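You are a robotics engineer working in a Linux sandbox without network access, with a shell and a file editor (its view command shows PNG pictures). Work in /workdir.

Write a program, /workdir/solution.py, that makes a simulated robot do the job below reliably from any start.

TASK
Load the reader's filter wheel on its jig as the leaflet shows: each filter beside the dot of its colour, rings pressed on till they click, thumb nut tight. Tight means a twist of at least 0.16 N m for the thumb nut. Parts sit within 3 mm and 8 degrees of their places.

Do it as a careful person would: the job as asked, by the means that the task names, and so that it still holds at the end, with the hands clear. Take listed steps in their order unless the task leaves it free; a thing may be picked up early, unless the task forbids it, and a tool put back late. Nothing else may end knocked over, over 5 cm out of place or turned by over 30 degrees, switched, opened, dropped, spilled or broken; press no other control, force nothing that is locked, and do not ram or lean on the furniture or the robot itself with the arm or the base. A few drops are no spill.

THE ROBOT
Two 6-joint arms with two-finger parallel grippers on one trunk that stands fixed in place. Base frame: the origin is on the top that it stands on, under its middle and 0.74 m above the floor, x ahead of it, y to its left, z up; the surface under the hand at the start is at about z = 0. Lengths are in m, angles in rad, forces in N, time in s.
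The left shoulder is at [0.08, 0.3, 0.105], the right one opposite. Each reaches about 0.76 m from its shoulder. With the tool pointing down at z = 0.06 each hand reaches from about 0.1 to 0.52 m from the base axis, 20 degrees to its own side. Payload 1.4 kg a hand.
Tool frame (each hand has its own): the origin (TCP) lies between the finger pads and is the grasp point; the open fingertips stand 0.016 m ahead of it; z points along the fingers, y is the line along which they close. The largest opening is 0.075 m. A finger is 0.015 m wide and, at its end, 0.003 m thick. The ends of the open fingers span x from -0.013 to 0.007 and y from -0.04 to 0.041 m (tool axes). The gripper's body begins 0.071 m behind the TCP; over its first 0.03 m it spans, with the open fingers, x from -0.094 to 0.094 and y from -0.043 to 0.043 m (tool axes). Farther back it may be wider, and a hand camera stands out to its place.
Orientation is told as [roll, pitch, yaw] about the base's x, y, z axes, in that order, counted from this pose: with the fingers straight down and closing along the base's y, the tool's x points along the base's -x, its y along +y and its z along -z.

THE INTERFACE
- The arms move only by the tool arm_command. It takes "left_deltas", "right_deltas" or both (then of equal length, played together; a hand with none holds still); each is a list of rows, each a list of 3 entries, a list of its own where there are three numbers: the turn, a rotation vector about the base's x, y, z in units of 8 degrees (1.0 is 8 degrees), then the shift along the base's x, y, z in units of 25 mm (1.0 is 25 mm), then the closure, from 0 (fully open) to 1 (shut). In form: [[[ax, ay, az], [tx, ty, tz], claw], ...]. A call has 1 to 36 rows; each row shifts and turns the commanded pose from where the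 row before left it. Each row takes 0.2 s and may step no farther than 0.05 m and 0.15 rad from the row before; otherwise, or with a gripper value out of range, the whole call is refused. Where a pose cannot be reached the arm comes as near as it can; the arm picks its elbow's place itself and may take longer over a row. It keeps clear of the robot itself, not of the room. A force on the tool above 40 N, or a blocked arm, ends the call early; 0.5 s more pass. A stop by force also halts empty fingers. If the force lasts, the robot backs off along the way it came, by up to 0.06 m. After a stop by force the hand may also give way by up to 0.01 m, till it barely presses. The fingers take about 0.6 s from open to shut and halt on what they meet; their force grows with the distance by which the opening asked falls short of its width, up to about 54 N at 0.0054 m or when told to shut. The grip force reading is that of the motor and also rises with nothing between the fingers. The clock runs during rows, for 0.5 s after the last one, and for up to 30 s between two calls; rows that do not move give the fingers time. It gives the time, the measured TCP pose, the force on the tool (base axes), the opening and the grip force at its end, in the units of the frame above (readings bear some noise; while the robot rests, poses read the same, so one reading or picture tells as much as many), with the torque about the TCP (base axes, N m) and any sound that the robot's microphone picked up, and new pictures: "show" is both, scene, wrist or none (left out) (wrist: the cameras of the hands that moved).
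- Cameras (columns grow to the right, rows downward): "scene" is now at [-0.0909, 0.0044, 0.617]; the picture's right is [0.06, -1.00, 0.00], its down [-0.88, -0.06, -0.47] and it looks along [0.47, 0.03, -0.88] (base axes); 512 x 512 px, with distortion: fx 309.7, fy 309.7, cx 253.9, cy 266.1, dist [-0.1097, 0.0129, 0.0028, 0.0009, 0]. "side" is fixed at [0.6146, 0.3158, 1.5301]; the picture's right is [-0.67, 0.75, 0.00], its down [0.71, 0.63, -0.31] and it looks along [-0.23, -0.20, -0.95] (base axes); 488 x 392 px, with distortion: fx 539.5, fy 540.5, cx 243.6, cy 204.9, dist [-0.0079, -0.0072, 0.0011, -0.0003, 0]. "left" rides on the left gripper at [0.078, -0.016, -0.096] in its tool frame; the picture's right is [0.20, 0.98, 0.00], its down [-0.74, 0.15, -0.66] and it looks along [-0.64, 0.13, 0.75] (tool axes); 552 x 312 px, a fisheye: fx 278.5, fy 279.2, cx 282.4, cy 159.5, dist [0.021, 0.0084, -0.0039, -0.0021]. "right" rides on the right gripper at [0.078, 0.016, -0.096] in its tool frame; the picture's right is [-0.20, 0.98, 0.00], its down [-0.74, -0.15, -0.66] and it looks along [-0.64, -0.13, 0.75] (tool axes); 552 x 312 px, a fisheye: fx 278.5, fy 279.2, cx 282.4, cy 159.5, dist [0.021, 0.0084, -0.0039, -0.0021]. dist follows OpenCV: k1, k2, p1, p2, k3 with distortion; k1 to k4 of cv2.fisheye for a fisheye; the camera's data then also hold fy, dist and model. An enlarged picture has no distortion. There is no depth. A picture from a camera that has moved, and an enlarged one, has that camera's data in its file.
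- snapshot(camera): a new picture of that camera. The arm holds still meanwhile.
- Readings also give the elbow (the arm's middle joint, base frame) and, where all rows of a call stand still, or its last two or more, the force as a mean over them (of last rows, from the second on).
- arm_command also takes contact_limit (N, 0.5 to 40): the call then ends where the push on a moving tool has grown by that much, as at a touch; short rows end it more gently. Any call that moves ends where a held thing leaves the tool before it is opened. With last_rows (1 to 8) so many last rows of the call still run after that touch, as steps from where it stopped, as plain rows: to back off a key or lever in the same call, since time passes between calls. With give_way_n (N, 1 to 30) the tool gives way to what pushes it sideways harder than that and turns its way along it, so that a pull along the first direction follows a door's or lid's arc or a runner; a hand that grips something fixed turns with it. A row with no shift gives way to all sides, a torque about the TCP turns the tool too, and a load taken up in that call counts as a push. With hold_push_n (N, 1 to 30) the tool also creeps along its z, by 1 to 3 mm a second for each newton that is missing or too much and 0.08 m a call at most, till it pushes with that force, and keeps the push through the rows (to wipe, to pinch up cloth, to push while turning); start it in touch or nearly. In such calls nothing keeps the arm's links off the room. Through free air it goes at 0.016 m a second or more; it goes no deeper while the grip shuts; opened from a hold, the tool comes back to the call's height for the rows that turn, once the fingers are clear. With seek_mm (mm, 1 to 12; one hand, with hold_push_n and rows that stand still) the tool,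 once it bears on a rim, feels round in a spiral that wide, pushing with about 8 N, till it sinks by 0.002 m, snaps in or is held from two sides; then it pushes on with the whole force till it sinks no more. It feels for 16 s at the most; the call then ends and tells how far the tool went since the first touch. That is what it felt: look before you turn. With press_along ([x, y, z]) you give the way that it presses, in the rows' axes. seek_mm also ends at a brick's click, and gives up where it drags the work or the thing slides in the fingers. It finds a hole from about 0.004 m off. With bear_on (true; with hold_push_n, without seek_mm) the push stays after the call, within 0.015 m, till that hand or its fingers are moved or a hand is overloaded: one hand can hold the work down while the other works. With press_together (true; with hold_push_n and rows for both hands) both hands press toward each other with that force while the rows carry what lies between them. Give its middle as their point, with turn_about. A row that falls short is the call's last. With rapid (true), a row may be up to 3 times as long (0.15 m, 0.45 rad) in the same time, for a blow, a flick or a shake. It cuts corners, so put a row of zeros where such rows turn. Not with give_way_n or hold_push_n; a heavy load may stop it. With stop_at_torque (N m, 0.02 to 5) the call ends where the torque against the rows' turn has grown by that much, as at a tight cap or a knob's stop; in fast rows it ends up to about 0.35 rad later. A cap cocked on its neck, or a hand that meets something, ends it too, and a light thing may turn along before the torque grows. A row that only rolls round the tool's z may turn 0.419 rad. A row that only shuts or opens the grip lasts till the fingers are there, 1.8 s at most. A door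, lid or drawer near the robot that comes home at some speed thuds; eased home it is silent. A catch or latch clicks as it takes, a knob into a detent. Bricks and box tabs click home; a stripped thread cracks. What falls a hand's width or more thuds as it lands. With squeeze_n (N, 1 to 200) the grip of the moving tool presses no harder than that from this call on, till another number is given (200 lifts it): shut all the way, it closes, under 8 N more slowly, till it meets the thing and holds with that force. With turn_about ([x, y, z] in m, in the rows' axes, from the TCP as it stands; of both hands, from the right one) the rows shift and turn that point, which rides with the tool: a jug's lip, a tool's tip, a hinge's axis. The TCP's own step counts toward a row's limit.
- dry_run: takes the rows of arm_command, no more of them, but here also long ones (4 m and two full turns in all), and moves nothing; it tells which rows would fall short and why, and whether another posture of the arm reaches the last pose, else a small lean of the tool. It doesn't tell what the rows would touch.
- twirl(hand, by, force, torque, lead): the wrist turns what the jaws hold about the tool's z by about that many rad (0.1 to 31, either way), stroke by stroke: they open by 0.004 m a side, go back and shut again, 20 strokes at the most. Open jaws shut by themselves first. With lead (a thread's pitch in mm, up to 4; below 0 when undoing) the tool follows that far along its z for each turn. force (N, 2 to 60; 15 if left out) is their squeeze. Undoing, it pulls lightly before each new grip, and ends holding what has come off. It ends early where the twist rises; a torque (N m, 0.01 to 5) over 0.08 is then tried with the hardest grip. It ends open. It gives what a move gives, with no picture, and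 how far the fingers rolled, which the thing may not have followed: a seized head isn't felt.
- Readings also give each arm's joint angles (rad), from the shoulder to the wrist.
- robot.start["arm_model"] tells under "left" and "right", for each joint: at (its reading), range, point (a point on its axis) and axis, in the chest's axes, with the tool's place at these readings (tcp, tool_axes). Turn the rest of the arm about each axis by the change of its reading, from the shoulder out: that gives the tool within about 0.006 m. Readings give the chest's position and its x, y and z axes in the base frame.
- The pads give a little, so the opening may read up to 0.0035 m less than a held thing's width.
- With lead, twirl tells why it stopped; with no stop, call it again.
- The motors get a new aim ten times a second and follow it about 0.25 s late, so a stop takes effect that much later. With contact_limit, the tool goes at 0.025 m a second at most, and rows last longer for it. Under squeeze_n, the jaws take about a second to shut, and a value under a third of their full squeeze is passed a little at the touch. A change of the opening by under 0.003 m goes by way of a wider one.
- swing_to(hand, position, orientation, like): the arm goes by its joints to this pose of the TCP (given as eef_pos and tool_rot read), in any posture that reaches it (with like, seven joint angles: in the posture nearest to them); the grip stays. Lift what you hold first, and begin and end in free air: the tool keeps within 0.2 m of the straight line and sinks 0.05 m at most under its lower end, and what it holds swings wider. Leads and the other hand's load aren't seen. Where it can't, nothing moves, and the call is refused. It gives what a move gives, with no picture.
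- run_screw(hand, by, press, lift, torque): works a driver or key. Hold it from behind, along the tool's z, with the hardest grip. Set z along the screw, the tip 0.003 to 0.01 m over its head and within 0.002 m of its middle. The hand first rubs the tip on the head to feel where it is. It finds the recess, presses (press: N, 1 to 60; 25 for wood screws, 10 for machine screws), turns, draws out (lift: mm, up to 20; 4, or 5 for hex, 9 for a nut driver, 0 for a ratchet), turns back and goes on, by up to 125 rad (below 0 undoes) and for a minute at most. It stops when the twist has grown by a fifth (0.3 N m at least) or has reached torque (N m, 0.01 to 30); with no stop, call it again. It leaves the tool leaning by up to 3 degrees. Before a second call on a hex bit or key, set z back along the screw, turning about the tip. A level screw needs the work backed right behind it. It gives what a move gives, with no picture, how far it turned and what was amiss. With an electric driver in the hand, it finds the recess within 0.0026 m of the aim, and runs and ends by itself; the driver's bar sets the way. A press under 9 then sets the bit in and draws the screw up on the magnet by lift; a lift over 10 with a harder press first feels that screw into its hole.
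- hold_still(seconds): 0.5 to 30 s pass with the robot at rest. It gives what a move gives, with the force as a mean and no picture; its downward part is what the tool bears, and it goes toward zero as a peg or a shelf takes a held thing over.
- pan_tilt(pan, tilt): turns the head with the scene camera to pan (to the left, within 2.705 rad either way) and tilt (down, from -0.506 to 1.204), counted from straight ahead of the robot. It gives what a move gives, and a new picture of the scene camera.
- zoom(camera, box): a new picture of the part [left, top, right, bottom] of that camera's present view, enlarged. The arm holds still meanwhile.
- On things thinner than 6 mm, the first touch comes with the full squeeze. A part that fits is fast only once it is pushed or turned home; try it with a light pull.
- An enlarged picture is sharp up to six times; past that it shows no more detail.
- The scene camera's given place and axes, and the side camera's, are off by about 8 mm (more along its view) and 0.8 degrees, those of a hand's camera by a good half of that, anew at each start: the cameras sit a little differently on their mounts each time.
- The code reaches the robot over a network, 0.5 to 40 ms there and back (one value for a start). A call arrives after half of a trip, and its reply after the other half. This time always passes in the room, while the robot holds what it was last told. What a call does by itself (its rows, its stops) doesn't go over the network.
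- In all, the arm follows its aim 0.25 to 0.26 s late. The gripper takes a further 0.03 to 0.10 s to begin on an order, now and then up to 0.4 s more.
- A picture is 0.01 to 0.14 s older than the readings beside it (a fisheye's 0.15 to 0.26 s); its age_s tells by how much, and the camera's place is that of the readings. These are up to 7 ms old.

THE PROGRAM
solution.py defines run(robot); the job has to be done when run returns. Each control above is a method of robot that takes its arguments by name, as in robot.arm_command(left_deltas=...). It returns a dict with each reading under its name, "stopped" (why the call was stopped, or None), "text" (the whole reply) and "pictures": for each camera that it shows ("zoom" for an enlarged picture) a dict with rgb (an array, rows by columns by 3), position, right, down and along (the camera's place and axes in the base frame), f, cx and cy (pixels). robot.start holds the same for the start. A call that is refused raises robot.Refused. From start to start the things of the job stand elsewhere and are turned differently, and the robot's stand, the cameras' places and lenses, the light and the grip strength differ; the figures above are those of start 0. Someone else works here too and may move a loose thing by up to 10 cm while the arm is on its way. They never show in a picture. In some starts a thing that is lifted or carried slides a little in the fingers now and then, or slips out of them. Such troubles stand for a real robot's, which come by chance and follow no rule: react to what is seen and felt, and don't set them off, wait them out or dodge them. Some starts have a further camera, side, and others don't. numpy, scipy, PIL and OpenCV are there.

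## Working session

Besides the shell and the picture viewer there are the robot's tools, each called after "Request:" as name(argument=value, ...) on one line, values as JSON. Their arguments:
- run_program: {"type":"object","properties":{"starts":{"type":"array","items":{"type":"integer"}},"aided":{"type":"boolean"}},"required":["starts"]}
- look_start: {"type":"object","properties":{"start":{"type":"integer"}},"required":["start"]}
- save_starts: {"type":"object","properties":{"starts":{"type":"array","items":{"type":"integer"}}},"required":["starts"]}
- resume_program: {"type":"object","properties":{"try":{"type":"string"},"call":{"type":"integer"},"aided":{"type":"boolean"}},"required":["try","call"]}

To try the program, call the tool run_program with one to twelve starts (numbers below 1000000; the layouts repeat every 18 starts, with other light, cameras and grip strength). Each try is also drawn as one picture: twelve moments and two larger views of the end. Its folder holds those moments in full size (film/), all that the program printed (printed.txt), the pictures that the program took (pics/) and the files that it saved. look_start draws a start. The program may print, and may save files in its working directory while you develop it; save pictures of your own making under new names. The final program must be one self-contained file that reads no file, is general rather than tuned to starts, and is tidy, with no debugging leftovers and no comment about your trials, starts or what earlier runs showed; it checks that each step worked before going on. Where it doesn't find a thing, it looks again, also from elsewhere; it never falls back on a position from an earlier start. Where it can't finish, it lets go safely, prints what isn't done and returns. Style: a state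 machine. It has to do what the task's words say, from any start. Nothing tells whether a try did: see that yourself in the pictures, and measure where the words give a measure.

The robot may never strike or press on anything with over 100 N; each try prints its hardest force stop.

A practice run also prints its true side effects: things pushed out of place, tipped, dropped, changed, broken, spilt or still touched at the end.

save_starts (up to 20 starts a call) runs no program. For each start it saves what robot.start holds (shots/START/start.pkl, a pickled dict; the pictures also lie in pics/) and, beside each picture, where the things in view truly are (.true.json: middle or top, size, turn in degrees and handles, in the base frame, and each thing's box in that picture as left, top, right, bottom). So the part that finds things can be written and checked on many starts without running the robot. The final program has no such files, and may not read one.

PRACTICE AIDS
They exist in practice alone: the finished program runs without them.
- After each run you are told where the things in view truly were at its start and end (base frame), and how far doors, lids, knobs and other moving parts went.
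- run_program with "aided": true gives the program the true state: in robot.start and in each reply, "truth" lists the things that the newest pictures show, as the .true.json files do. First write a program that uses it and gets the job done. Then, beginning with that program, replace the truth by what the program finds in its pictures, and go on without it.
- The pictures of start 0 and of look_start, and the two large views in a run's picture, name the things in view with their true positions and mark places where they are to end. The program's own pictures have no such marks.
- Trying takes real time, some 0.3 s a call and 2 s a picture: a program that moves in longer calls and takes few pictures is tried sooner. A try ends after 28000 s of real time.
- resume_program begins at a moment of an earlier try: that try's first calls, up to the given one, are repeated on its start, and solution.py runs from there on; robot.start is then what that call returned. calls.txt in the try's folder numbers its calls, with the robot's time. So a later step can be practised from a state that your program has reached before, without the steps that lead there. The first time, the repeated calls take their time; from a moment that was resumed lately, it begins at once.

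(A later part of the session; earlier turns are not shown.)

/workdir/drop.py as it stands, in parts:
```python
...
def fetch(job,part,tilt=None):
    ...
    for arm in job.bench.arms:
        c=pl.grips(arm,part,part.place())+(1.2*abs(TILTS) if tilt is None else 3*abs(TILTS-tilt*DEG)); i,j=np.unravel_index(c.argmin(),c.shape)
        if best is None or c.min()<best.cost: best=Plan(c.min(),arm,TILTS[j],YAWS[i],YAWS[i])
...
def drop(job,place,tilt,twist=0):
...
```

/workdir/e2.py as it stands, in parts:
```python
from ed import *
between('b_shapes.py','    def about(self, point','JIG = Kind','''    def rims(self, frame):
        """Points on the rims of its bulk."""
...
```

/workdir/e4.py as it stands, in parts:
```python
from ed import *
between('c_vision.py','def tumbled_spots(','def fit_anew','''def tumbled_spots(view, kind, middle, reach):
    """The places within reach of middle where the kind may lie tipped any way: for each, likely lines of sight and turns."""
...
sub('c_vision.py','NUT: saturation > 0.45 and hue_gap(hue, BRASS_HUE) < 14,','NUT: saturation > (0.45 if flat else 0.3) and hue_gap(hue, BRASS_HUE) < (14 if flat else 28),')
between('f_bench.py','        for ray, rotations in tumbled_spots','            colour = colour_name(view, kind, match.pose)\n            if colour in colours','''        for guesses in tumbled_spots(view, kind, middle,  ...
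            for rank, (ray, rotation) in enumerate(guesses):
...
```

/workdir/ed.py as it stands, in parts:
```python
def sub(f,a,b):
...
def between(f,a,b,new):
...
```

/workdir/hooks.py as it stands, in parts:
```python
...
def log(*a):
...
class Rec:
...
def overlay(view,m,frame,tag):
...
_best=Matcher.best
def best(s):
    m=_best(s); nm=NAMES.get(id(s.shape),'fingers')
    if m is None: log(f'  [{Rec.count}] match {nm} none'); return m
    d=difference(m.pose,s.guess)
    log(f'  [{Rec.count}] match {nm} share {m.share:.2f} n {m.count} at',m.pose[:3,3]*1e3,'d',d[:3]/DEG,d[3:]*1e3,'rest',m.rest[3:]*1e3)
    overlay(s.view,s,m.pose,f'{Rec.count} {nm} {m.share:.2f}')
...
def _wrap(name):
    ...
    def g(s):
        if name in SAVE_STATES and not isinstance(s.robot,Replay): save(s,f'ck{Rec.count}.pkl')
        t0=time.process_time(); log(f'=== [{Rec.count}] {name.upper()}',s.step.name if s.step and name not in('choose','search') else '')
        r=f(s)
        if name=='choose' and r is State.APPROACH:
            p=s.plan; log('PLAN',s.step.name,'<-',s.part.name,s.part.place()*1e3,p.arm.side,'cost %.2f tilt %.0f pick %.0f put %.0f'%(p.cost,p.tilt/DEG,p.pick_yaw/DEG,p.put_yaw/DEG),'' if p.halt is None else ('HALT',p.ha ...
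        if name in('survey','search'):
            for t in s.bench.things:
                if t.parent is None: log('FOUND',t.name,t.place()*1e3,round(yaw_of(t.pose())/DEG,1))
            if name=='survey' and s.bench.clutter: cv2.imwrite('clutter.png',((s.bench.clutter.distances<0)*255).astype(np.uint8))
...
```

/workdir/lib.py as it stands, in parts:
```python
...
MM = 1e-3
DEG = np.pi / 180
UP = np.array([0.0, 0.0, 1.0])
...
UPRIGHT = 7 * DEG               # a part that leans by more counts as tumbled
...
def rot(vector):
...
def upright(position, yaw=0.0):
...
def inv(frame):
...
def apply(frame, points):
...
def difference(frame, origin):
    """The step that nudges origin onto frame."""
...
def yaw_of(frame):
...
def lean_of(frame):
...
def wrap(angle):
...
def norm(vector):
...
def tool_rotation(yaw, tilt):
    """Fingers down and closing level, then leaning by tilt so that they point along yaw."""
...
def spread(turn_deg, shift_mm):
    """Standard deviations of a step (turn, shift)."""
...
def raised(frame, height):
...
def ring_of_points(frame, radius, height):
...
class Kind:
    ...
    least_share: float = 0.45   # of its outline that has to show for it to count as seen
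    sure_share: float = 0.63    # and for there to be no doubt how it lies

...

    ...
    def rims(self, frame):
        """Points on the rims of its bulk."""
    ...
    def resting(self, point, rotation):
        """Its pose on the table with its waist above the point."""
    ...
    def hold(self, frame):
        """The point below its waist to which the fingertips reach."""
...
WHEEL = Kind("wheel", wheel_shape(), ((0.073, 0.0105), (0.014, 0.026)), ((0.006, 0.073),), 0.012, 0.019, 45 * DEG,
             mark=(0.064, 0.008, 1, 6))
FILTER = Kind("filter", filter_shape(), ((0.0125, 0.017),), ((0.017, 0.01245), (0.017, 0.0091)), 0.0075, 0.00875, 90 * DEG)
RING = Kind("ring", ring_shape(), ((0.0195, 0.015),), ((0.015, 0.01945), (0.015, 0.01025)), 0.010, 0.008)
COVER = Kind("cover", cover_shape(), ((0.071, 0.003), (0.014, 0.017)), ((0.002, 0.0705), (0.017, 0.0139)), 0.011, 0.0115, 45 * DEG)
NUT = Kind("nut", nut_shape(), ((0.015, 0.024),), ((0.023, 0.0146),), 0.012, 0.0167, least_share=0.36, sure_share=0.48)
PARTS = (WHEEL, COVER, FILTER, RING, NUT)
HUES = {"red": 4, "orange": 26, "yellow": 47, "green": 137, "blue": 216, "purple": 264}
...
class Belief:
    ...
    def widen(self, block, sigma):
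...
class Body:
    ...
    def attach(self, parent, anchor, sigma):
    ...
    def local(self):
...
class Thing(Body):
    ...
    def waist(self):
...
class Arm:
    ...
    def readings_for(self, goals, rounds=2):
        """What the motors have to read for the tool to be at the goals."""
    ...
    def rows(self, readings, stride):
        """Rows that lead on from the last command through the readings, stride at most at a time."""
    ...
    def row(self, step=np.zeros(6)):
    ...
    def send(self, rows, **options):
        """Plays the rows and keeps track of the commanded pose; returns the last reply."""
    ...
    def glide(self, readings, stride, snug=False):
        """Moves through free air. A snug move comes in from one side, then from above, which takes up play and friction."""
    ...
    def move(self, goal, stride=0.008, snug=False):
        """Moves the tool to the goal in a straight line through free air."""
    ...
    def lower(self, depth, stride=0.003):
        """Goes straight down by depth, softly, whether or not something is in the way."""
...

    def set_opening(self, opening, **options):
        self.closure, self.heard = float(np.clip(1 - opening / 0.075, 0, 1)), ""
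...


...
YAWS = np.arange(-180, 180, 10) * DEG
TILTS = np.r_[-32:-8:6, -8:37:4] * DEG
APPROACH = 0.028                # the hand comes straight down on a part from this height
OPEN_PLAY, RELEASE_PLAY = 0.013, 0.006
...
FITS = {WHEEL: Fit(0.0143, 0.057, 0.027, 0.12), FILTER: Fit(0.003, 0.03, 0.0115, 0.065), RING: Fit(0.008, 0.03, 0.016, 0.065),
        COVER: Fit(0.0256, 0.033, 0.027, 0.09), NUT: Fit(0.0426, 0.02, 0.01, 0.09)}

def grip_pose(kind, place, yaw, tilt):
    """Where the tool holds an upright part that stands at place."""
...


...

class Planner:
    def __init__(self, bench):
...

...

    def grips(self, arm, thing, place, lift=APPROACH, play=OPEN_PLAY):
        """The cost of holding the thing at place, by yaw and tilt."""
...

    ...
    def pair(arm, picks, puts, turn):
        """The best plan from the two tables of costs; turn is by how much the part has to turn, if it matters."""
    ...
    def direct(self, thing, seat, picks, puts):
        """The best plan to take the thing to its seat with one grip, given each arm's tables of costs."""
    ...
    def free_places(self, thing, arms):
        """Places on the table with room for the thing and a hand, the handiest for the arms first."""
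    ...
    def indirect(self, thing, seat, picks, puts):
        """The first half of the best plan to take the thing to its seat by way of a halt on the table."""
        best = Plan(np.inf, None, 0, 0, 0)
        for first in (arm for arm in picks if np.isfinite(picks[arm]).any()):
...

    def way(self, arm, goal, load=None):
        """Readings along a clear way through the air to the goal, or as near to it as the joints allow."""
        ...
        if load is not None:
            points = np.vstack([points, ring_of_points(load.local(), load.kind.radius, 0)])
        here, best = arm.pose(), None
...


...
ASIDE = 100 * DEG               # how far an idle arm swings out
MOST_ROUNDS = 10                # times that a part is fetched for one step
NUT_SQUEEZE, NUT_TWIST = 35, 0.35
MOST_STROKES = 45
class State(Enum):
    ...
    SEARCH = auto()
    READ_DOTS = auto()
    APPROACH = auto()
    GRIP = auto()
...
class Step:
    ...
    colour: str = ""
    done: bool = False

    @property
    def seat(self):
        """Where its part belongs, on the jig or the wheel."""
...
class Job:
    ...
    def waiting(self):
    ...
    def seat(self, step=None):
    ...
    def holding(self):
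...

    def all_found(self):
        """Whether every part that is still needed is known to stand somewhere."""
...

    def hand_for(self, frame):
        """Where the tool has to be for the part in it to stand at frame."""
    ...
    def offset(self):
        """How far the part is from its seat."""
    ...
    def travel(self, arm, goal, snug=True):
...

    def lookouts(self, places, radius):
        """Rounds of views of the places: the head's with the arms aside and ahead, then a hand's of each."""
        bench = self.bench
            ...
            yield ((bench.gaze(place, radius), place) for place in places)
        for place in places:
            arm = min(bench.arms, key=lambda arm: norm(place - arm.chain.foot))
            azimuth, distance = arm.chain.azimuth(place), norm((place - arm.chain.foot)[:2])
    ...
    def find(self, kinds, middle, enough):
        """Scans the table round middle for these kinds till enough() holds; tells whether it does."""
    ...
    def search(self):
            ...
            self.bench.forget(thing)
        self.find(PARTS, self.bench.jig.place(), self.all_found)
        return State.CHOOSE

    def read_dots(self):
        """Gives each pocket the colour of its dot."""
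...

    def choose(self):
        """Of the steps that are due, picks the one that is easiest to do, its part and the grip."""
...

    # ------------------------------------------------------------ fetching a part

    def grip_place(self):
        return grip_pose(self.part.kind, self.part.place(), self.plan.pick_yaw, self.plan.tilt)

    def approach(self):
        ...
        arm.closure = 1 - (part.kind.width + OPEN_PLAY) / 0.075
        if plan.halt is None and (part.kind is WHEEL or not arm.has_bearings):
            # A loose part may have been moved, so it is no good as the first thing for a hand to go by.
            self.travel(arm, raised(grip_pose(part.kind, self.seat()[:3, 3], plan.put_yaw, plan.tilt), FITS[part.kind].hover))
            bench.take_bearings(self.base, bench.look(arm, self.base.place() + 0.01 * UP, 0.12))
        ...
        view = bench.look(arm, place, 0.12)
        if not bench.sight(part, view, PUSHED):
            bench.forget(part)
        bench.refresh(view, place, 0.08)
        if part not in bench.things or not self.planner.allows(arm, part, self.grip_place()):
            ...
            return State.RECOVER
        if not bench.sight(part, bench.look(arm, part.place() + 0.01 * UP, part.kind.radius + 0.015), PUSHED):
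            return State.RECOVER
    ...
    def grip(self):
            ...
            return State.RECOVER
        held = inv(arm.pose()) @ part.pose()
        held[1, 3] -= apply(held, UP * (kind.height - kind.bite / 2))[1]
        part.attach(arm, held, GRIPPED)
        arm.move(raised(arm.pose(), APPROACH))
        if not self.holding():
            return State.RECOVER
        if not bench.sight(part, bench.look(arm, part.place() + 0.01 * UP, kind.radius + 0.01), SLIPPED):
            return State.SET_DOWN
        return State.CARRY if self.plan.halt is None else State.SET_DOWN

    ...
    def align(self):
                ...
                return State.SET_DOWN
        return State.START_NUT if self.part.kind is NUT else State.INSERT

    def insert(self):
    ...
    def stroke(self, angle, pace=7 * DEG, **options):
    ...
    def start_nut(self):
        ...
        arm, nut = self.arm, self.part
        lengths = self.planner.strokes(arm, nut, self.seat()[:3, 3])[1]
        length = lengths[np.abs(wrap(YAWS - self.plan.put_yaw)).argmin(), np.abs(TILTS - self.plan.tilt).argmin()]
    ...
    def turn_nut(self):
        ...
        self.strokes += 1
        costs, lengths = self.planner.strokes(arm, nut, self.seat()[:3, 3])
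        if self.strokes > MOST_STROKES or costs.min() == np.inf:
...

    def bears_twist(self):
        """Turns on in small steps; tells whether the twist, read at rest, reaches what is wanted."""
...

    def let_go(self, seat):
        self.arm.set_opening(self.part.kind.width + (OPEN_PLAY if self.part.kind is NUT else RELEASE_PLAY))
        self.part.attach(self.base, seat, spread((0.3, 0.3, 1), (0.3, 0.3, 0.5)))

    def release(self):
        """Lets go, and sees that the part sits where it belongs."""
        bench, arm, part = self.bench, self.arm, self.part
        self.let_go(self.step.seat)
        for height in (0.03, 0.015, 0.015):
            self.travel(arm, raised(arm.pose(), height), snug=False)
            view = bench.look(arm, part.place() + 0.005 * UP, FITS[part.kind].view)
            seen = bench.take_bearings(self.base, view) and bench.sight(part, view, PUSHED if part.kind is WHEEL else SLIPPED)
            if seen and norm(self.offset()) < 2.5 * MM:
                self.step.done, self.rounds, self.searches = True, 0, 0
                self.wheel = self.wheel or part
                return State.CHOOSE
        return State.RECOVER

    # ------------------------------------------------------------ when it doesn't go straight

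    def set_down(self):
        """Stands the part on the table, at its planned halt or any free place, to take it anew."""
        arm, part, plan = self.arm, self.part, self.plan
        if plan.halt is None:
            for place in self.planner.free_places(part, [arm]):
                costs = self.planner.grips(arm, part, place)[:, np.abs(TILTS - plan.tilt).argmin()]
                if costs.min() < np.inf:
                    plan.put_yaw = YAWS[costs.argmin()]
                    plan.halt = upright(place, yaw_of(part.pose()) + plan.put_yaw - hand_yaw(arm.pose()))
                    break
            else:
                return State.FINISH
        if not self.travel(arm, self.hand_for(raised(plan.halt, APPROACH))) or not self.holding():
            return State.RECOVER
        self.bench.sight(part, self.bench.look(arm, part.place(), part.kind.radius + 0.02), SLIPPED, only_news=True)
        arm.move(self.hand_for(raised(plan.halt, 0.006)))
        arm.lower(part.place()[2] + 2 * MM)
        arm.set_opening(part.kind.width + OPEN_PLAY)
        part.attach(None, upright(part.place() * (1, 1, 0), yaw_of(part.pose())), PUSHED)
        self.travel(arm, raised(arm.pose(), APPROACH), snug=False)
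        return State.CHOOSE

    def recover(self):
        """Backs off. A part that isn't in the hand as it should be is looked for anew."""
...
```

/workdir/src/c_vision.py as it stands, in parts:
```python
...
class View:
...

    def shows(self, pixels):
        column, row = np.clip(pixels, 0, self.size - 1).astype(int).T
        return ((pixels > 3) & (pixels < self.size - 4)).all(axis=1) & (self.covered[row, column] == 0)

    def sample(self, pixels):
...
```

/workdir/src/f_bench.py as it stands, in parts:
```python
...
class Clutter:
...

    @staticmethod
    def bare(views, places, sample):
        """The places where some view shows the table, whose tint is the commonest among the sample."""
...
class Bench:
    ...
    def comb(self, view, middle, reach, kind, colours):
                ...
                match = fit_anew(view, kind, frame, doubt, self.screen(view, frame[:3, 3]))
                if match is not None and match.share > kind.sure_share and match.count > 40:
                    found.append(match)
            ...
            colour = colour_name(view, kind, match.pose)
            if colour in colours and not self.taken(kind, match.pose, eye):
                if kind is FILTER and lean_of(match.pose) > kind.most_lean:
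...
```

View /workdir/tmp/a.png

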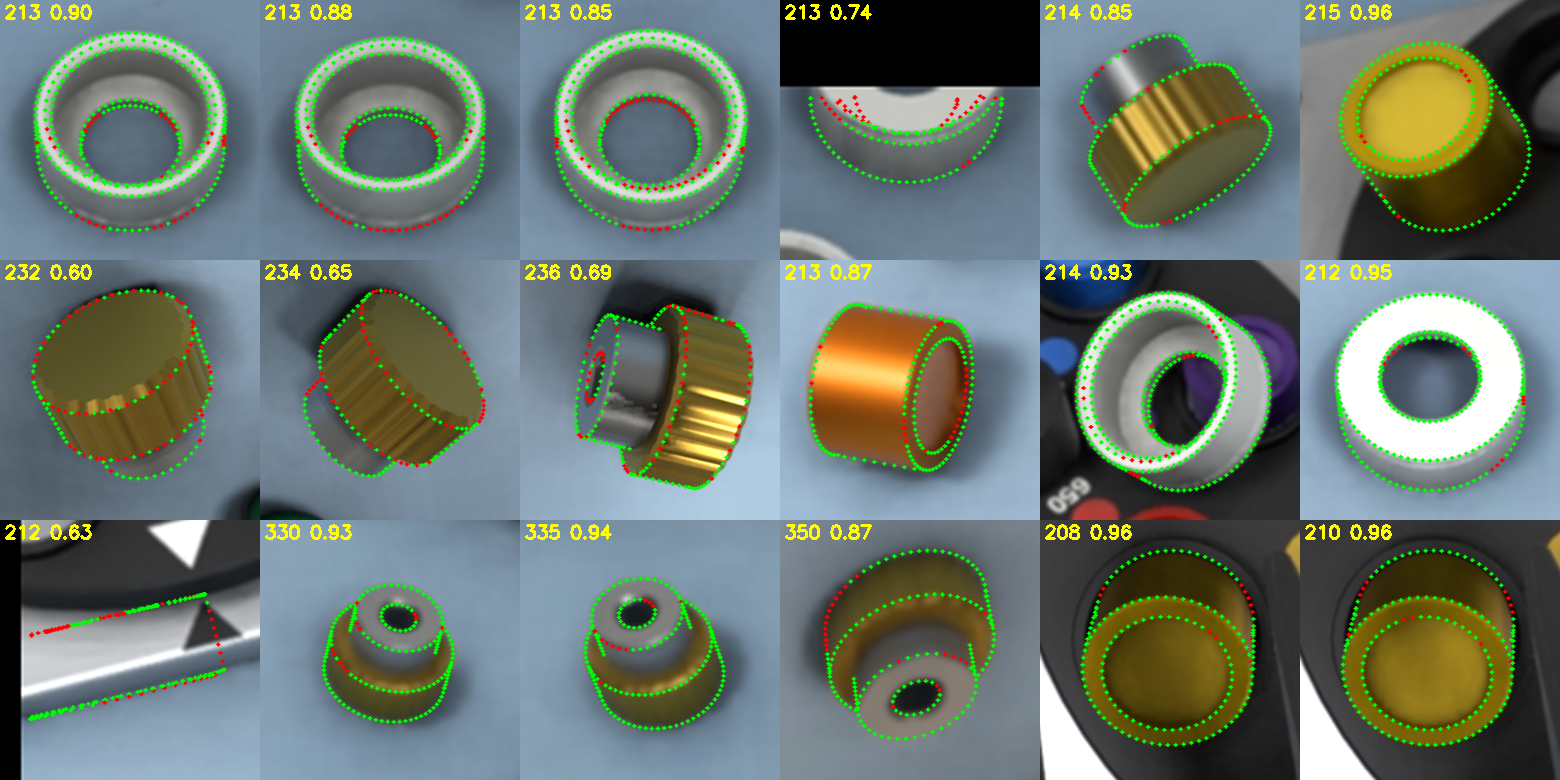

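```bash
cd /workdir && cat > e5.py <<'E'
from ed import *
sub('c_vision.py','''        return ((pixels > 3) & (pixels < self.size - 4)).all(axis=1) & (self.covered[row, column] == 0)
''','''        return self.frames(pixels) & (self.covered[row, column] == 0)
''')
sub('c_vision.py','''    def shows(self, pixels):''','''    def frames(self, pixels):
        return ((pixels > 3) & (pixels < self.size - 4)).all(axis=1)

    def shows(self, pixels):''')
sub('f_bench.py','match.count > 40:','match.count > 60:')
sub('f_bench.py','''            if colour in colours and not self.taken(kind, match.pose, eye):''','''            if colour in colours and not self.taken(kind, match.pose, eye) and view.frames(view.pixels(kind.rims(match.pose))).all():''')
sub('b_shapes.py','sure_share: float = 0.63 ','sure_share: float = 0.65 ')
# ---- planner
sub('g_plan.py','''APPROACH = 0.028 ''','''STEEP_TILTS = np.arange(-36, 45, 4) * DEG       # for turning a part over
QUARTER = 90 * DEG
APPROACH = 0.028 ''')
between('g_plan.py','def grip_pose(','class Planner','''def grip_pose(hold, yaw, tilt):
    """Where the tool is when its fingertips reach down to the point hold."""
    rotation = tool_rotation(yaw, tilt)
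    position = hold - rotation @ (-0.001, 0, 0.012)
    position[2] = hold[2] - min((rotation @ (x, 0, 0.016))[2] for x in (-0.007, 0.005))
    return pose(position, rotation)


def hand_yaw(frame):
    return np.arctan2(-frame[..., 0, 1], frame[..., 1, 1])


def slant_of(held):
    """How a part, given in the tool's frame, sits between the fingers: the tilt at which it would be upright."""
    return np.arctan2(-held[..., 0, 2], -held[..., 2, 2])


@dataclass
class Halt:
    """A way to lay a part on the table."""

    cost: float
    place: np.ndarray
    yaw: float
    tilt: float
    pitch: float = 0.0          # by how much the part is still tipped there, in whole quarter turns


@dataclass
class Plan:
    """One way to move a part: with which arm, and how the hand stands as it takes it and lets it go."""

    cost: float
    arm: Arm
    tilt: float
    pick_yaw: float
    put_yaw: float = None       # at its seat; None if it goes to the table, to be taken anew from there
    halt: Halt = None


''')
between('g_plan.py','    def grips(self','    @staticmethod\n    def pair','''    def grips(self, arm, thing, hold, lift=APPROACH, play=OPEN_PLAY, tilts=TILTS):
        """The cost of holding the thing with the fingertips at hold, by yaw and tilt."""
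        frames = np.array([grip_pose(hold, yaw, tilt) for yaw in YAWS for tilt in tilts])
        return self.costs(arm, frames, lift, thing.kind.width + play, thing).reshape(len(YAWS), len(tilts))

    def allows(self, arm, thing, grip):
        square = abs(grip[:3, 1] @ thing.pose()[:3, 2]) < np.sin(18 * DEG)
        return square and self.costs(arm, grip[None], APPROACH, thing.kind.width + OPEN_PLAY, thing)[0] < np.inf

    def strokes(self, arm, nut, seat):
        """The cost of beginning a clockwise stroke on the nut at its seat, and its length, by yaw and tilt."""
        costs = self.grips(arm, nut, NUT.hold(seat), 0.012)
        lengths = np.cumprod([np.roll(costs, count, axis=0) < 2 for count in range(15)], axis=0).sum(axis=0) - 1
        return np.where(lengths > 3, costs + 0.15 * (14 - lengths), np.inf), lengths * (YAWS[1] - YAWS[0])

    def fittings(self, arm, thing, seat):
        """The cost of holding the thing as it goes on its seat, by yaw and tilt."""
        if thing.kind is NUT:
            return self.strokes(arm, thing, seat)[0]
        return self.grips(arm, thing, thing.kind.hold(seat), FITS[thing.kind].hover, RELEASE_PLAY)

''')
between('g_plan.py','        best = Plan(np.inf, None, 0, 0, 0)','    def way(self','''        best = Plan(np.inf, None, 0, 0)
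        for first in (arm for arm in picks if np.isfinite(picks[arm]).any()):
            for second in (arm for arm in puts if np.isfinite(puts[arm]).any()):
                for place in self.free_places(thing, (first, second)):
                    there = {arm: self.grips(arm, thing, thing.kind.hold(pose(place))) for arm in {first, second}}
                    for turn in YAWS if thing.kind.mark else [None]:
                        rest = None if turn is None else yaw_of(seat) - yaw_of(thing.pose()) - turn
                        one, two = self.pair(first, picks[first], there[first], turn), self.pair(second, there[second], puts[second], rest)
                        if one.cost + two.cost < best.cost:
                            best = Plan(one.cost + two.cost, first, one.tilt, one.pick_yaw, halt=Halt(0, place, one.put_yaw, one.tilt))
        return best

    def halts(self, arm, thing):
        """The ways to lay the thing on the table: upright, or else on its side or its top where it is easy to turn on."""
        kind, found, about = thing.kind, [], len(YAWS) // 2
        heights = (kind.waist, kind.radius, kind.height - kind.waist)[:int(kind.most_lean / QUARTER + 1.1)]
        for place, (quarters, height) in product(self.free_places(thing, [arm]), enumerate(heights)):
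            costs = self.grips(arm, thing, place + UP * max(height - 6 * MM, 2 * MM), tilts=STEEP_TILTS)
            # What it would cost to take it again steeply from its top end, by the way that this points.
            again = np.minimum(np.minimum(costs[:, :2].min(axis=1), np.roll(costs[:, -2:].min(axis=1), about)), 4)
            for sign in (1, -1) if quarters else (0,):
                total = costs + 6 * quarters + abs(sign) * np.roll(again, about * (sign < 0))[:, None]
                found += [Halt(column.min(), place, YAWS[column.argmin()], tilt, sign * quarters * QUARTER)
                          for tilt, column in zip(STEEP_TILTS, total.T) if column.min() < np.inf]
        return found

    @staticmethod
    def halt_costs(halts, kind, slants):
        """The cost of each halt for each slant of a part in the hand, the more the farther it has to topple."""
        miss = np.subtract.outer(slants, [halt.tilt + halt.pitch for halt in halts])
        miss = wrap(2 * miss) / 2 if kind is FILTER else wrap(miss)
        return [halt.cost for halt in halts] + (miss / (8 * DEG)) ** 2

    def halt_for(self, arm, thing):
        """The best way to lay the thing down as it is held; None if there is none."""
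        halts = self.halts(arm, thing)
        return halts[self.halt_costs(halts, thing.kind, slant_of(thing.local())).argmin()] if halts else None

    def righting(self, arm, thing):
        """The best grip on a tumbled thing for laying it down upright, or nearer to that."""
        picks, halts = self.grips(arm, thing, thing.kind.hold(thing.pose()), tilts=STEEP_TILTS), self.halts(arm, thing)
        held = np.array([[tool_rotation(yaw, tilt).T for tilt in STEEP_TILTS] for yaw in YAWS]) @ thing.pose()[:3, :3]
        askew = np.abs(np.arcsin(np.clip(held[..., 1, 2], -1, 1)))
        total = picks + np.where(askew < 14 * DEG, (askew / (8 * DEG)) ** 2, np.inf)
        total += self.halt_costs(halts, thing.kind, slant_of(held)).min(axis=-1, initial=np.inf)
        yaw, tilt = np.unravel_index(total.argmin(), total.shape)
        return Plan(total.min(), arm, STEEP_TILTS[tilt], YAWS[yaw])

''')
sub('g_plan.py','ring_of_points(load.local(), load.kind.radius, 0)','load.kind.rims(load.local())')
# ---- arm
sub('e_arm.py','''    def set_opening(self''','''    def ease(self):
        """Takes off the push with which the hand bears on something, so that it doesn't spring aside as it lets go."""
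        if norm(self.reading[:3, 3] - self.command[:3, 3]) > 2.5 * MM:
            self.send(self.rows([self.reading], 0.003) + [self.row()] * 2)

    def set_opening(self''')
# ---- job
J='h_job.py'
sub(J,'MOST_ROUNDS = 10 ','MOST_ROUNDS = 16 ')
sub(J,'''    READ_DOTS = auto()
''','''    COMB = auto()
    READ_DOTS = auto()
    REVIEW = auto()
''')
sub(J,'''    done: bool = False
''','''    done: bool = False
    part: Thing = None
''')
between(J,'    def all_found(self)','    def hand_for','''    def missing(self, kind):
        """The colours of the parts of this kind that are still needed but not known to be anywhere."""
        steps = [step for step in self.waiting if step.kind is kind]
        found = [thing.colour for thing in self.bench.loose() if thing.kind is kind]
        if kind is not FILTER:
            return [""] * (len(steps) - len(found))
        return [colour for colour in HUES if colour not in found and any(step.colour in (colour, "") for step in steps)]

    def all_found(self):
        return not any(self.missing(kind) for kind in PARTS)

''')
sub(J,'''        self.find(PARTS, self.bench.jig.place(), self.all_found)
        return State.CHOOSE

''','''        return State.CHOOSE if self.find(PARTS, self.bench.jig.place(), self.all_found) else State.COMB

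    def comb(self):
        """Looks closely, patch by patch from where the last part was lost, for parts that have tumbled or lie on something."""
        bench, kind = self.bench, self.waiting[0].kind
        reach = 0.06 if kind.radius > 0.05 else 0.095
        pitch, start = 1.4 * reach, (self.part or bench.jig).place() * (1, 1, 0)
        places = [start + (x * pitch, y * pitch, 0.01) for x in range(-8, 9) for y in range(-12, 13)]
        places = [place for place in places if 0.02 < place[0] < 0.68 and abs(place[1] - bench.jig.place()[1]) < 0.58]
        places.sort(key=lambda place: norm(place - start))
        for views in self.lookouts(places[:36], reach + kind.radius + 0.005, 5):
            for view, place in views:
                bench.scan(view, place, reach, [kind])
                if self.missing(kind):
                    bench.comb(view, place, reach, kind, self.missing(kind))
                if not self.missing(kind):
                    return State.CHOOSE
        return State.CHOOSE

''')
sub(J,'''    def lookouts(self, places, radius):
        """Rounds of views of the places: the head's with the arms aside and ahead, then a hand's of each."""''','''    def lookouts(self, places, radius, most_visits=6):
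        """Rounds of views of the places: the head's with the arms aside and ahead, then a hand's of the first ones."""''')
sub(J,'''        for place in places:
            arm = min(''','''        for place in places[:most_visits]:
            arm = min(''')
between(J,'    def choose(self):','    # ------------------------------------------------------------ fetching','''    def review(self):
        """A ring wouldn't go on. If the filter under it doesn't sit right, that is to be done again."""
        below = next(step for step in self.steps if step.kind is FILTER and step.pocket == self.step.pocket)
        if not any(self.seated(below, below.part, view) for [(view, _)] in self.lookouts([below.part.place()], 0.1)):
            below.done, self.part = False, below.part
            self.bench.forget(below.part)
            return State.COMB
        return State.CHOOSE

    def options(self, choices):
        """Plans for these pairs of a step and an upright part, the best first."""
        planner, picks, puts = self.planner, {}, {}
        for step, thing in choices:
            if thing not in picks:
                picks[thing] = {arm: planner.grips(arm, thing, thing.kind.hold(thing.pose())) for arm in self.bench.arms}
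            if step not in puts:
                puts[step] = {arm: planner.fittings(arm, thing, self.seat(step)) for arm in self.bench.arms}
        options = [(planner.direct(thing, self.seat(step), picks[thing], puts[step]), step, thing) for step, thing in choices]
        options.sort(key=lambda option: option[0].cost)
        if options and options[0][0].cost > 3:
            for step, thing in {thing: (step, thing) for _, step, thing in options[::-1]}.values():
                options.append((planner.indirect(thing, self.seat(step), picks[thing], puts[step]), step, thing))
        return options

    def choose(self):
        """Of the steps that are due, picks the easiest, its part and the grip. Parts that lie astray come first."""
        bench = self.bench
        self.rounds += 1
        if not self.waiting or self.rounds > MOST_ROUNDS:
            return State.FINISH
        kind = self.waiting[0].kind
        if kind is FILTER and not self.waiting[0].colour:
            return State.READ_DOTS
        choices = [(step, thing) for step in self.waiting if step.kind is kind for thing in bench.loose(kind, step.colour)]
        for astray in (True, False):
            some = [(step, thing) for step, thing in choices if thing.astray == astray]
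            tumbled = {thing: step for step, thing in some if lean_of(thing.pose()) > UPRIGHT}
            options = [(self.planner.righting(arm, thing), step, thing) for thing, step in tumbled.items() for arm in bench.arms]
            options += self.options([(step, thing) for step, thing in some if thing not in tumbled])
            best = min(options, key=lambda option: option[0].cost, default=None)
            if best is not None and best[0].cost < np.inf:
                (self.plan, self.step, self.part), self.misfits = best, 0
                return State.APPROACH
        return State.SEARCH if self.searches < 4 else State.FINISH

''')
sub(J,'return grip_pose(self.part.kind, self.part.place(), self.plan.pick_yaw, self.plan.tilt)','return grip_pose(self.part.kind.hold(self.part.pose()), self.plan.pick_yaw, self.plan.tilt)')
sub(J,'if plan.halt is None and (part.kind is WHEEL','if plan.put_yaw is not None and (part.kind is WHEEL')
sub(J,'grip_pose(part.kind, self.seat()[:3, 3], plan.put_yaw, plan.tilt)','grip_pose(part.kind.hold(self.seat()), plan.put_yaw, plan.tilt)')
sub(J,'''        if not bench.sight(part, view, PUSHED):
            bench.forget(part)
''','''        bench.find_again(part, view)
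''')
sub(J,'''        if not bench.sight(part, bench.look(arm, part.place() + 0.01 * UP, part.kind.radius + 0.015), PUSHED):''','''        if not bench.sight(part, bench.look(arm, part.waist(), part.kind.radius + 0.015), ROLLED if part.astray else PUSHED):''')
between(J,'        held = inv(arm.pose()) @ part.pose()','        arm.move(raised(arm.pose(), APPROACH))','''        # The fingers centre the part between them and square it.
        held = inv(arm.pose()) @ part.pose()
        squared = rot(np.cross(held[:3, 2], held[:3, 2] * (1, 0, 1))) @ held[:3, :3]
        part.attach(arm, kind.about(apply(held, UP * kind.waist) * (1, 0, 1), squared), GRIPPED)
''')
sub(J,'bench.look(arm, part.place() + 0.01 * UP, kind.radius + 0.01), SLIPPED):\n            return State.SET_DOWN\n        return State.CARRY if self.plan.halt is None else State.SET_DOWN','bench.look(arm, part.waist(), kind.radius + 0.012), SLIPPED):\n            return State.SET_DOWN\n        return State.SET_DOWN if self.plan.put_yaw is None else State.CARRY')
sub(J,'''        return State.START_NUT if self.part.kind is NUT else State.INSERT
''','''        # If the part has slid, the fingers may now be in the way of its last bit.
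        last = raised(self.hand_for(self.seat()), 3 * MM)
        if self.planner.costs(arm, last[None], 0, self.part.kind.width, self.part)[0] == np.inf:
            return State.SET_DOWN
        return State.START_NUT if self.part.kind is NUT else State.INSERT
''')
sub(J,'lengths = self.planner.strokes(arm, nut, self.seat()[:3, 3])[1]','lengths = self.planner.strokes(arm, nut, self.seat())[1]')
sub(J,'''        if not self.holding():
            return State.RECOVER
        if self.offset()[2] - height > 4 * MM:''','''        if self.holding() and self.offset()[2] - height > 4 * MM:''')
between(J,'        costs, lengths = self.planner.strokes(arm, nut, self.seat()[:3, 3])','    def bears_twist','''        costs, lengths = self.planner.strokes(arm, nut, self.seat())
        if self.strokes > MOST_STROKES or costs.min() == np.inf:
            return State.FINISH
        best = np.unravel_index((costs + 0.5 * np.abs(TILTS - self.plan.tilt)).argmin(), costs.shape)
        tilt, back = TILTS[best[1]], (YAWS[best[0]] - hand_yaw(arm.pose()) + 1) % (2 * np.pi) - 1
        yaws = hand_yaw(arm.pose()) + np.linspace(0, back, 12)
        tilts = np.linspace(self.plan.tilt, tilt, 12)
        arm.glide(arm.readings_for([grip_pose(NUT.hold(nut.pose()), *angles) for angles in zip(yaws, tilts)]), 0.035)
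        self.plan.tilt = tilt
        bench.belief.widen(nut.block, spread(0, (0, 0, 0.5)))
        view = bench.look(arm, nut.place() + 0.005 * UP, FITS[NUT].view)
        bench.take_bearings(self.base, view)
        bench.sight(nut, view, SLIPPED)
        grip = grip_pose(NUT.hold(nut.pose()), yaws[-1], tilt)
        if norm(arm.place() - grip[:3, 3]) > 2 * MM:
            arm.move(grip)
        arm.set_opening(0, squeeze_n=NUT_SQUEEZE)
        if arm.opening < NUT.width - 7 * MM:
            return State.RECOVER
        push = {"hold_push_n": 3, "press_along": [0, 0, -1]} if self.strokes > 2 and self.offset()[2] > 6 * MM else {}
        self.step.done = self.stroke(lengths[best], **push) and self.offset()[2] < 2 * MM and self.bears_twist()
        arm.set_opening(NUT.width + OPEN_PLAY)
        return State.FINISH if self.step.done else State.TURN_NUT

''')
between(J,'    def let_go(self, seat)','    def recover(self)','''    def let_go(self, seat):
        self.arm.ease()
        self.arm.set_opening(self.part.kind.width + (OPEN_PLAY if self.part.kind is NUT else RELEASE_PLAY))
        self.part.attach(self.base, seat, spread((0.3, 0.3, 1), (0.3, 0.3, 0.5)))

    def seated(self, step, part, view):
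        """Whether the view shows the part flat on the step's seat."""
        if not (self.bench.take_bearings(self.base, view) and self.bench.sight(part, view, SEATED, strict=True)):
            return False
        miss = difference(part.local(), step.seat)
        return norm(miss[3:]) < 2.5 * MM and norm(miss[:2]) < 5 * DEG

    def release(self):
        """Lets go, and sees that the part sits where it belongs. Of a ring, the click has told that already."""
        arm, part, step = self.arm, self.part, self.step
        self.let_go(step.seat)
        for height in (0.03, 0.015, 0.015):
            self.travel(arm, raised(arm.pose(), height), snug=False)
            if self.seated(step, part, self.bench.look(arm, part.place() + 0.005 * UP, FITS[part.kind].view)) or part.kind is RING:
                if step.part is None:
                    self.rounds = self.searches = 0
                step.done, step.part, self.wheel = True, part, self.wheel or part
                return State.CHOOSE
        return State.RECOVER

    # ------------------------------------------------------------ when it doesn't go straight

    def set_down(self):
        """Lays the part on the table, as planned or at any free place, to take it anew."""
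        arm, part, kind = self.arm, self.part, self.part.kind
        if norm(self.offset()[:2]) < 0.01 and self.offset()[2] < FITS[kind].hover:
            arm.move(raised(arm.pose(), FITS[kind].hover - self.offset()[2]), 0.004)
        halt = self.plan.halt or self.planner.halt_for(arm, part)
        if halt is None:
            return State.FINISH

        def hand(height):
            return raised(kind.resting(halt.place, tool_rotation(halt.yaw, halt.tilt) @ part.local()[:3, :3]), height) @ inv(part.local())

        if not self.travel(arm, hand(APPROACH)) or not self.holding():
            return State.RECOVER
        self.bench.sight(part, self.bench.look(arm, part.waist(), kind.radius + 0.02), SLIPPED, only_news=True)
        arm.move(hand(0.006))
        arm.lower(kind.rims(part.pose())[:, 2].min() + 1.5 * MM)
        arm.ease()
        arm.set_opening(kind.width + OPEN_PLAY)
        if halt.pitch:
            part.attach(None, kind.resting(part.waist(), rot(UP * halt.yaw) @ rot((0, halt.pitch, 0))), ROLLED)
        else:
            part.attach(None, upright(part.waist() * (1, 1, 0), yaw_of(part.pose())), PUSHED)
        self.travel(arm, raised(arm.pose(), APPROACH), snug=False)
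        return State.REVIEW if kind is RING and self.misfits > 2 else State.CHOOSE

''')
E
python3 e5.py && python3 build.py && python3 -m pyflakes lib.py 2>&1 | head; python3 - <<'E'
import re
s=open('/workdir/hooks.py').read()
s=s.replace("""'cost %.2f tilt %.0f pick %.0f put %.0f'%(p.cost,p.tilt/DEG,p.pick_yaw/DEG,p.put_yaw/DEG),'' if p.halt is None else ('HALT',p.halt[:3,3]*1e3,yaw_of(p.halt)/DEG)""",
"""'lean %.0f'%(lean_of(s.part.pose())/DEG) if s.part.astray else '','cost %.2f tilt %.0f pick %.0f put %s'%(p.cost,p.tilt/DEG,p.pick_yaw/DEG,p.put_yaw if p.put_yaw is None else round(p.put_yaw/DEG)),'' if p.halt is None else ('HALT',p.halt.place*1e3,round(p.halt.yaw/DEG))""")
s=s.replace("if name in('survey','search'):","if name in('survey','search','comb'):").replace("round(yaw_of(t.pose())/DEG,1))","round(yaw_of(t.pose())/DEG,1),'lean %.0f'%(lean_of(t.pose())/DEG))").replace("name not in('choose','search')","name not in('choose','search','comb')")
s=s.replace("n {m.count} at","n {m.count:.0f} at")
s=s.replace("""    m=_best(s); nm=""","""    m=_best(s)
    if QUIET: return m
    nm=""")
s+='''
QUIET=False
_comb=Bench.comb
def comb(s,view,middle,reach,kind,colours):
    global QUIET
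    QUIET=True; n=len(s.things); t0=time.process_time()
    try: _comb(s,view,middle,reach,kind,colours)
    finally: QUIET=False
    t=s.things[-1] if len(s.things)>n else None
    log(f'  [{Rec.count}] comb {kind.name} at',middle*1e3,'cpu %.1f'%(time.process_time()-t0),'nothing' if t is None else (t.name,t.waist()*1e3,'lean %.0f az %.0f'%(lean_of(t.pose())/DEG,np.arctan2(t.pose()[1,2],t.pose()[0,2])/DEG)))
    if t is not None: overlay(view,Matcher(view,kind.shape,None,None),t.pose(),f'{Rec.count} comb')
Bench.comb=comb
_halt_for=Planner.halt_for
def halt_for(s,arm,thing):
    h=_halt_for(s,arm,thing); log('  HALT slant %.0f'%(slant_of(thing.local())/DEG),h and (h.place*1e3,'cost %.1f yaw %.0f tilt %.0f pitch %.0f'%(h.cost,h.yaw/DEG,h.tilt/DEG,h.pitch/DEG))); return h
Planner.halt_for=halt_for
'''
open('/workdir/hooks.py','w').write(s)
s=open('/workdir/drop.py').read()
s=s.replace("pl.grips(arm,part,part.place())","pl.grips(arm,part,part.kind.hold(part.pose()))")
open('/workdir/drop.py','w').write(s)
E
cat > t5.py <<'E'
from sv import *
hooks.log=lambda *a:None
job,view=load('035_6',211); b=job.bench; pl=job.planner
print([(t.name,(t.place()*1e3).round()) for t in b.things])
for kind,p,lean,az in ((RING,(.25,-.12),180,0),(RING,(.25,-.12),90,0),(RING,(.25,-.12),90,180),(RING,(.25,-.12),90,90),(NUT,(.454,.155),180,0),(NUT,(.15,-.01),90,-162),(FILTER,(.28,.117),90,-117),(FILTER,(.55,-.1),90,90),(COVER,(.25,.2),20,0)):
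    R=rot(UP*az*DEG)@rot((0,lean*DEG,0)); t=Thing(b.belief,kind,'',kind.resting(np.array([*p,0]),R),ROLLED); b.things.append(t); print(kind.name,p,lean,az)
    for k in range(4):
        t0=time.time(); plan=min((pl.righting(a,t) for a in b.arms),key=lambda p:p.cost); a=plan.arm
        if plan.cost==np.inf: print('   none'); break
        held=inv(grip_pose(kind.hold(t.pose()),plan.pick_yaw,plan.tilt))@t.pose(); t.attach(a,held,GRIPPED); h=pl.halt_for(a,t)
        print('   %s cost %.1f pick yaw %.0f tilt %.0f slant %.0f ->'%(a.side,plan.cost,plan.pick_yaw/DEG,plan.tilt/DEG,slant_of(held)/DEG),h.place,'yaw %.0f tilt %.0f pitch %.0f  %.1fs'%(h.yaw/DEG,h.tilt/DEG,h.pitch/DEG,time.time()-t0))
        t.attach(None,kind.resting(h.place,rot(UP*h.yaw)@rot((0,h.pitch,0))),ROLLED)
        if not h.pitch: break
    b.forget(t)
E
python3 t5.py
```

```text
python3.13: No module named pyflakes
[('jig', array([390.,  19.,  -0.])), ('blue filter', array([434.,  -7.,  18.])), ('red filter', array([344.,  -7.,  18.])), ('purple filter', array([389., -33.,  18.])), ('wheel', array([389.,  19.,  15.])), ('ring', array([ 501., -262.,   -0.])), ('ring', array([ 412., -254.,   -0.])), ('ring', array([ 398., -185.,   -0.])), ('cover', array([564., 390.,   0.]))]
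ring (0.25, -0.12) 180 0
   right cost 9.1 pick yaw 40 tilt 44 slant -136 -> [ 0.32 -0.2   0.  ] yaw -70 tilt -36 pitch -90  19.0s
   right cost 2.6 pick yaw 110 tilt -36 slant 54 -> [ 0.24 -0.08  0.  ] yaw 50 tilt 44 pitch 0  22.6s
ring (0.25, -0.12) 90 0
   left cost 7.6 pick yaw -180 tilt -4 slant -94 -> [0.34 0.4  0.  ] yaw 20 tilt -4 pitch -90  24.6s
   left cost 2.7 pick yaw 20 tilt 44 slant -46 -> [0.24 0.44 0.  ] yaw -50 tilt -36 pitch 0  23.6s
ring (0.25, -0.12) 90 180
   left cost 2.6 pick yaw -180 tilt -36 slant 54 -> [0.3  0.44 0.  ] yaw 30 tilt 44 pitch 0  23.7s
ring (0.25, -0.12) 90 90
   left cost 2.9 pick yaw -90 tilt 44 slant -46 -> [0.24 0.44 0.  ] yaw -50 tilt -36 pitch 0  23.0s
nut (0.454, 0.155) 180 0
   left cost 9.2 pick yaw -20 tilt 44 slant -136 -> [0.24 0.46 0.  ] yaw -30 tilt -36 pitch -90  23.7s
   left cost 2.8 pick yaw -30 tilt 44 slant -46 -> [0.24 0.46 0.  ] yaw -50 tilt -36 pitch 0  21.5s
nut (0.15, -0.01) 90 -162
   left cost 7.3 pick yaw 20 tilt -4 slant -94 -> [0.34 0.42 0.  ] yaw 20 tilt -4 pitch -90  21.9s
   left cost 2.5 pick yaw 20 tilt 44 slant -46 -> [0.24 0.46 0.  ] yaw -50 tilt -36 pitch 0  20.6s
filter (0.28, 0.117) 90 -117
   left cost 2.8 pick yaw 60 tilt -36 slant -126 -> [0.34 0.42 0.  ] yaw 20 tilt 44 pitch 0  15.6s
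filter (0.55, -0.1) 90 90
   none
cover (0.25, 0.2) 20 0
   left cost 0.6 pick yaw 0 tilt 0 slant 20 -> [0.34 0.3  0.  ] yaw 0 tilt 20 pitch 0  7.2s
```

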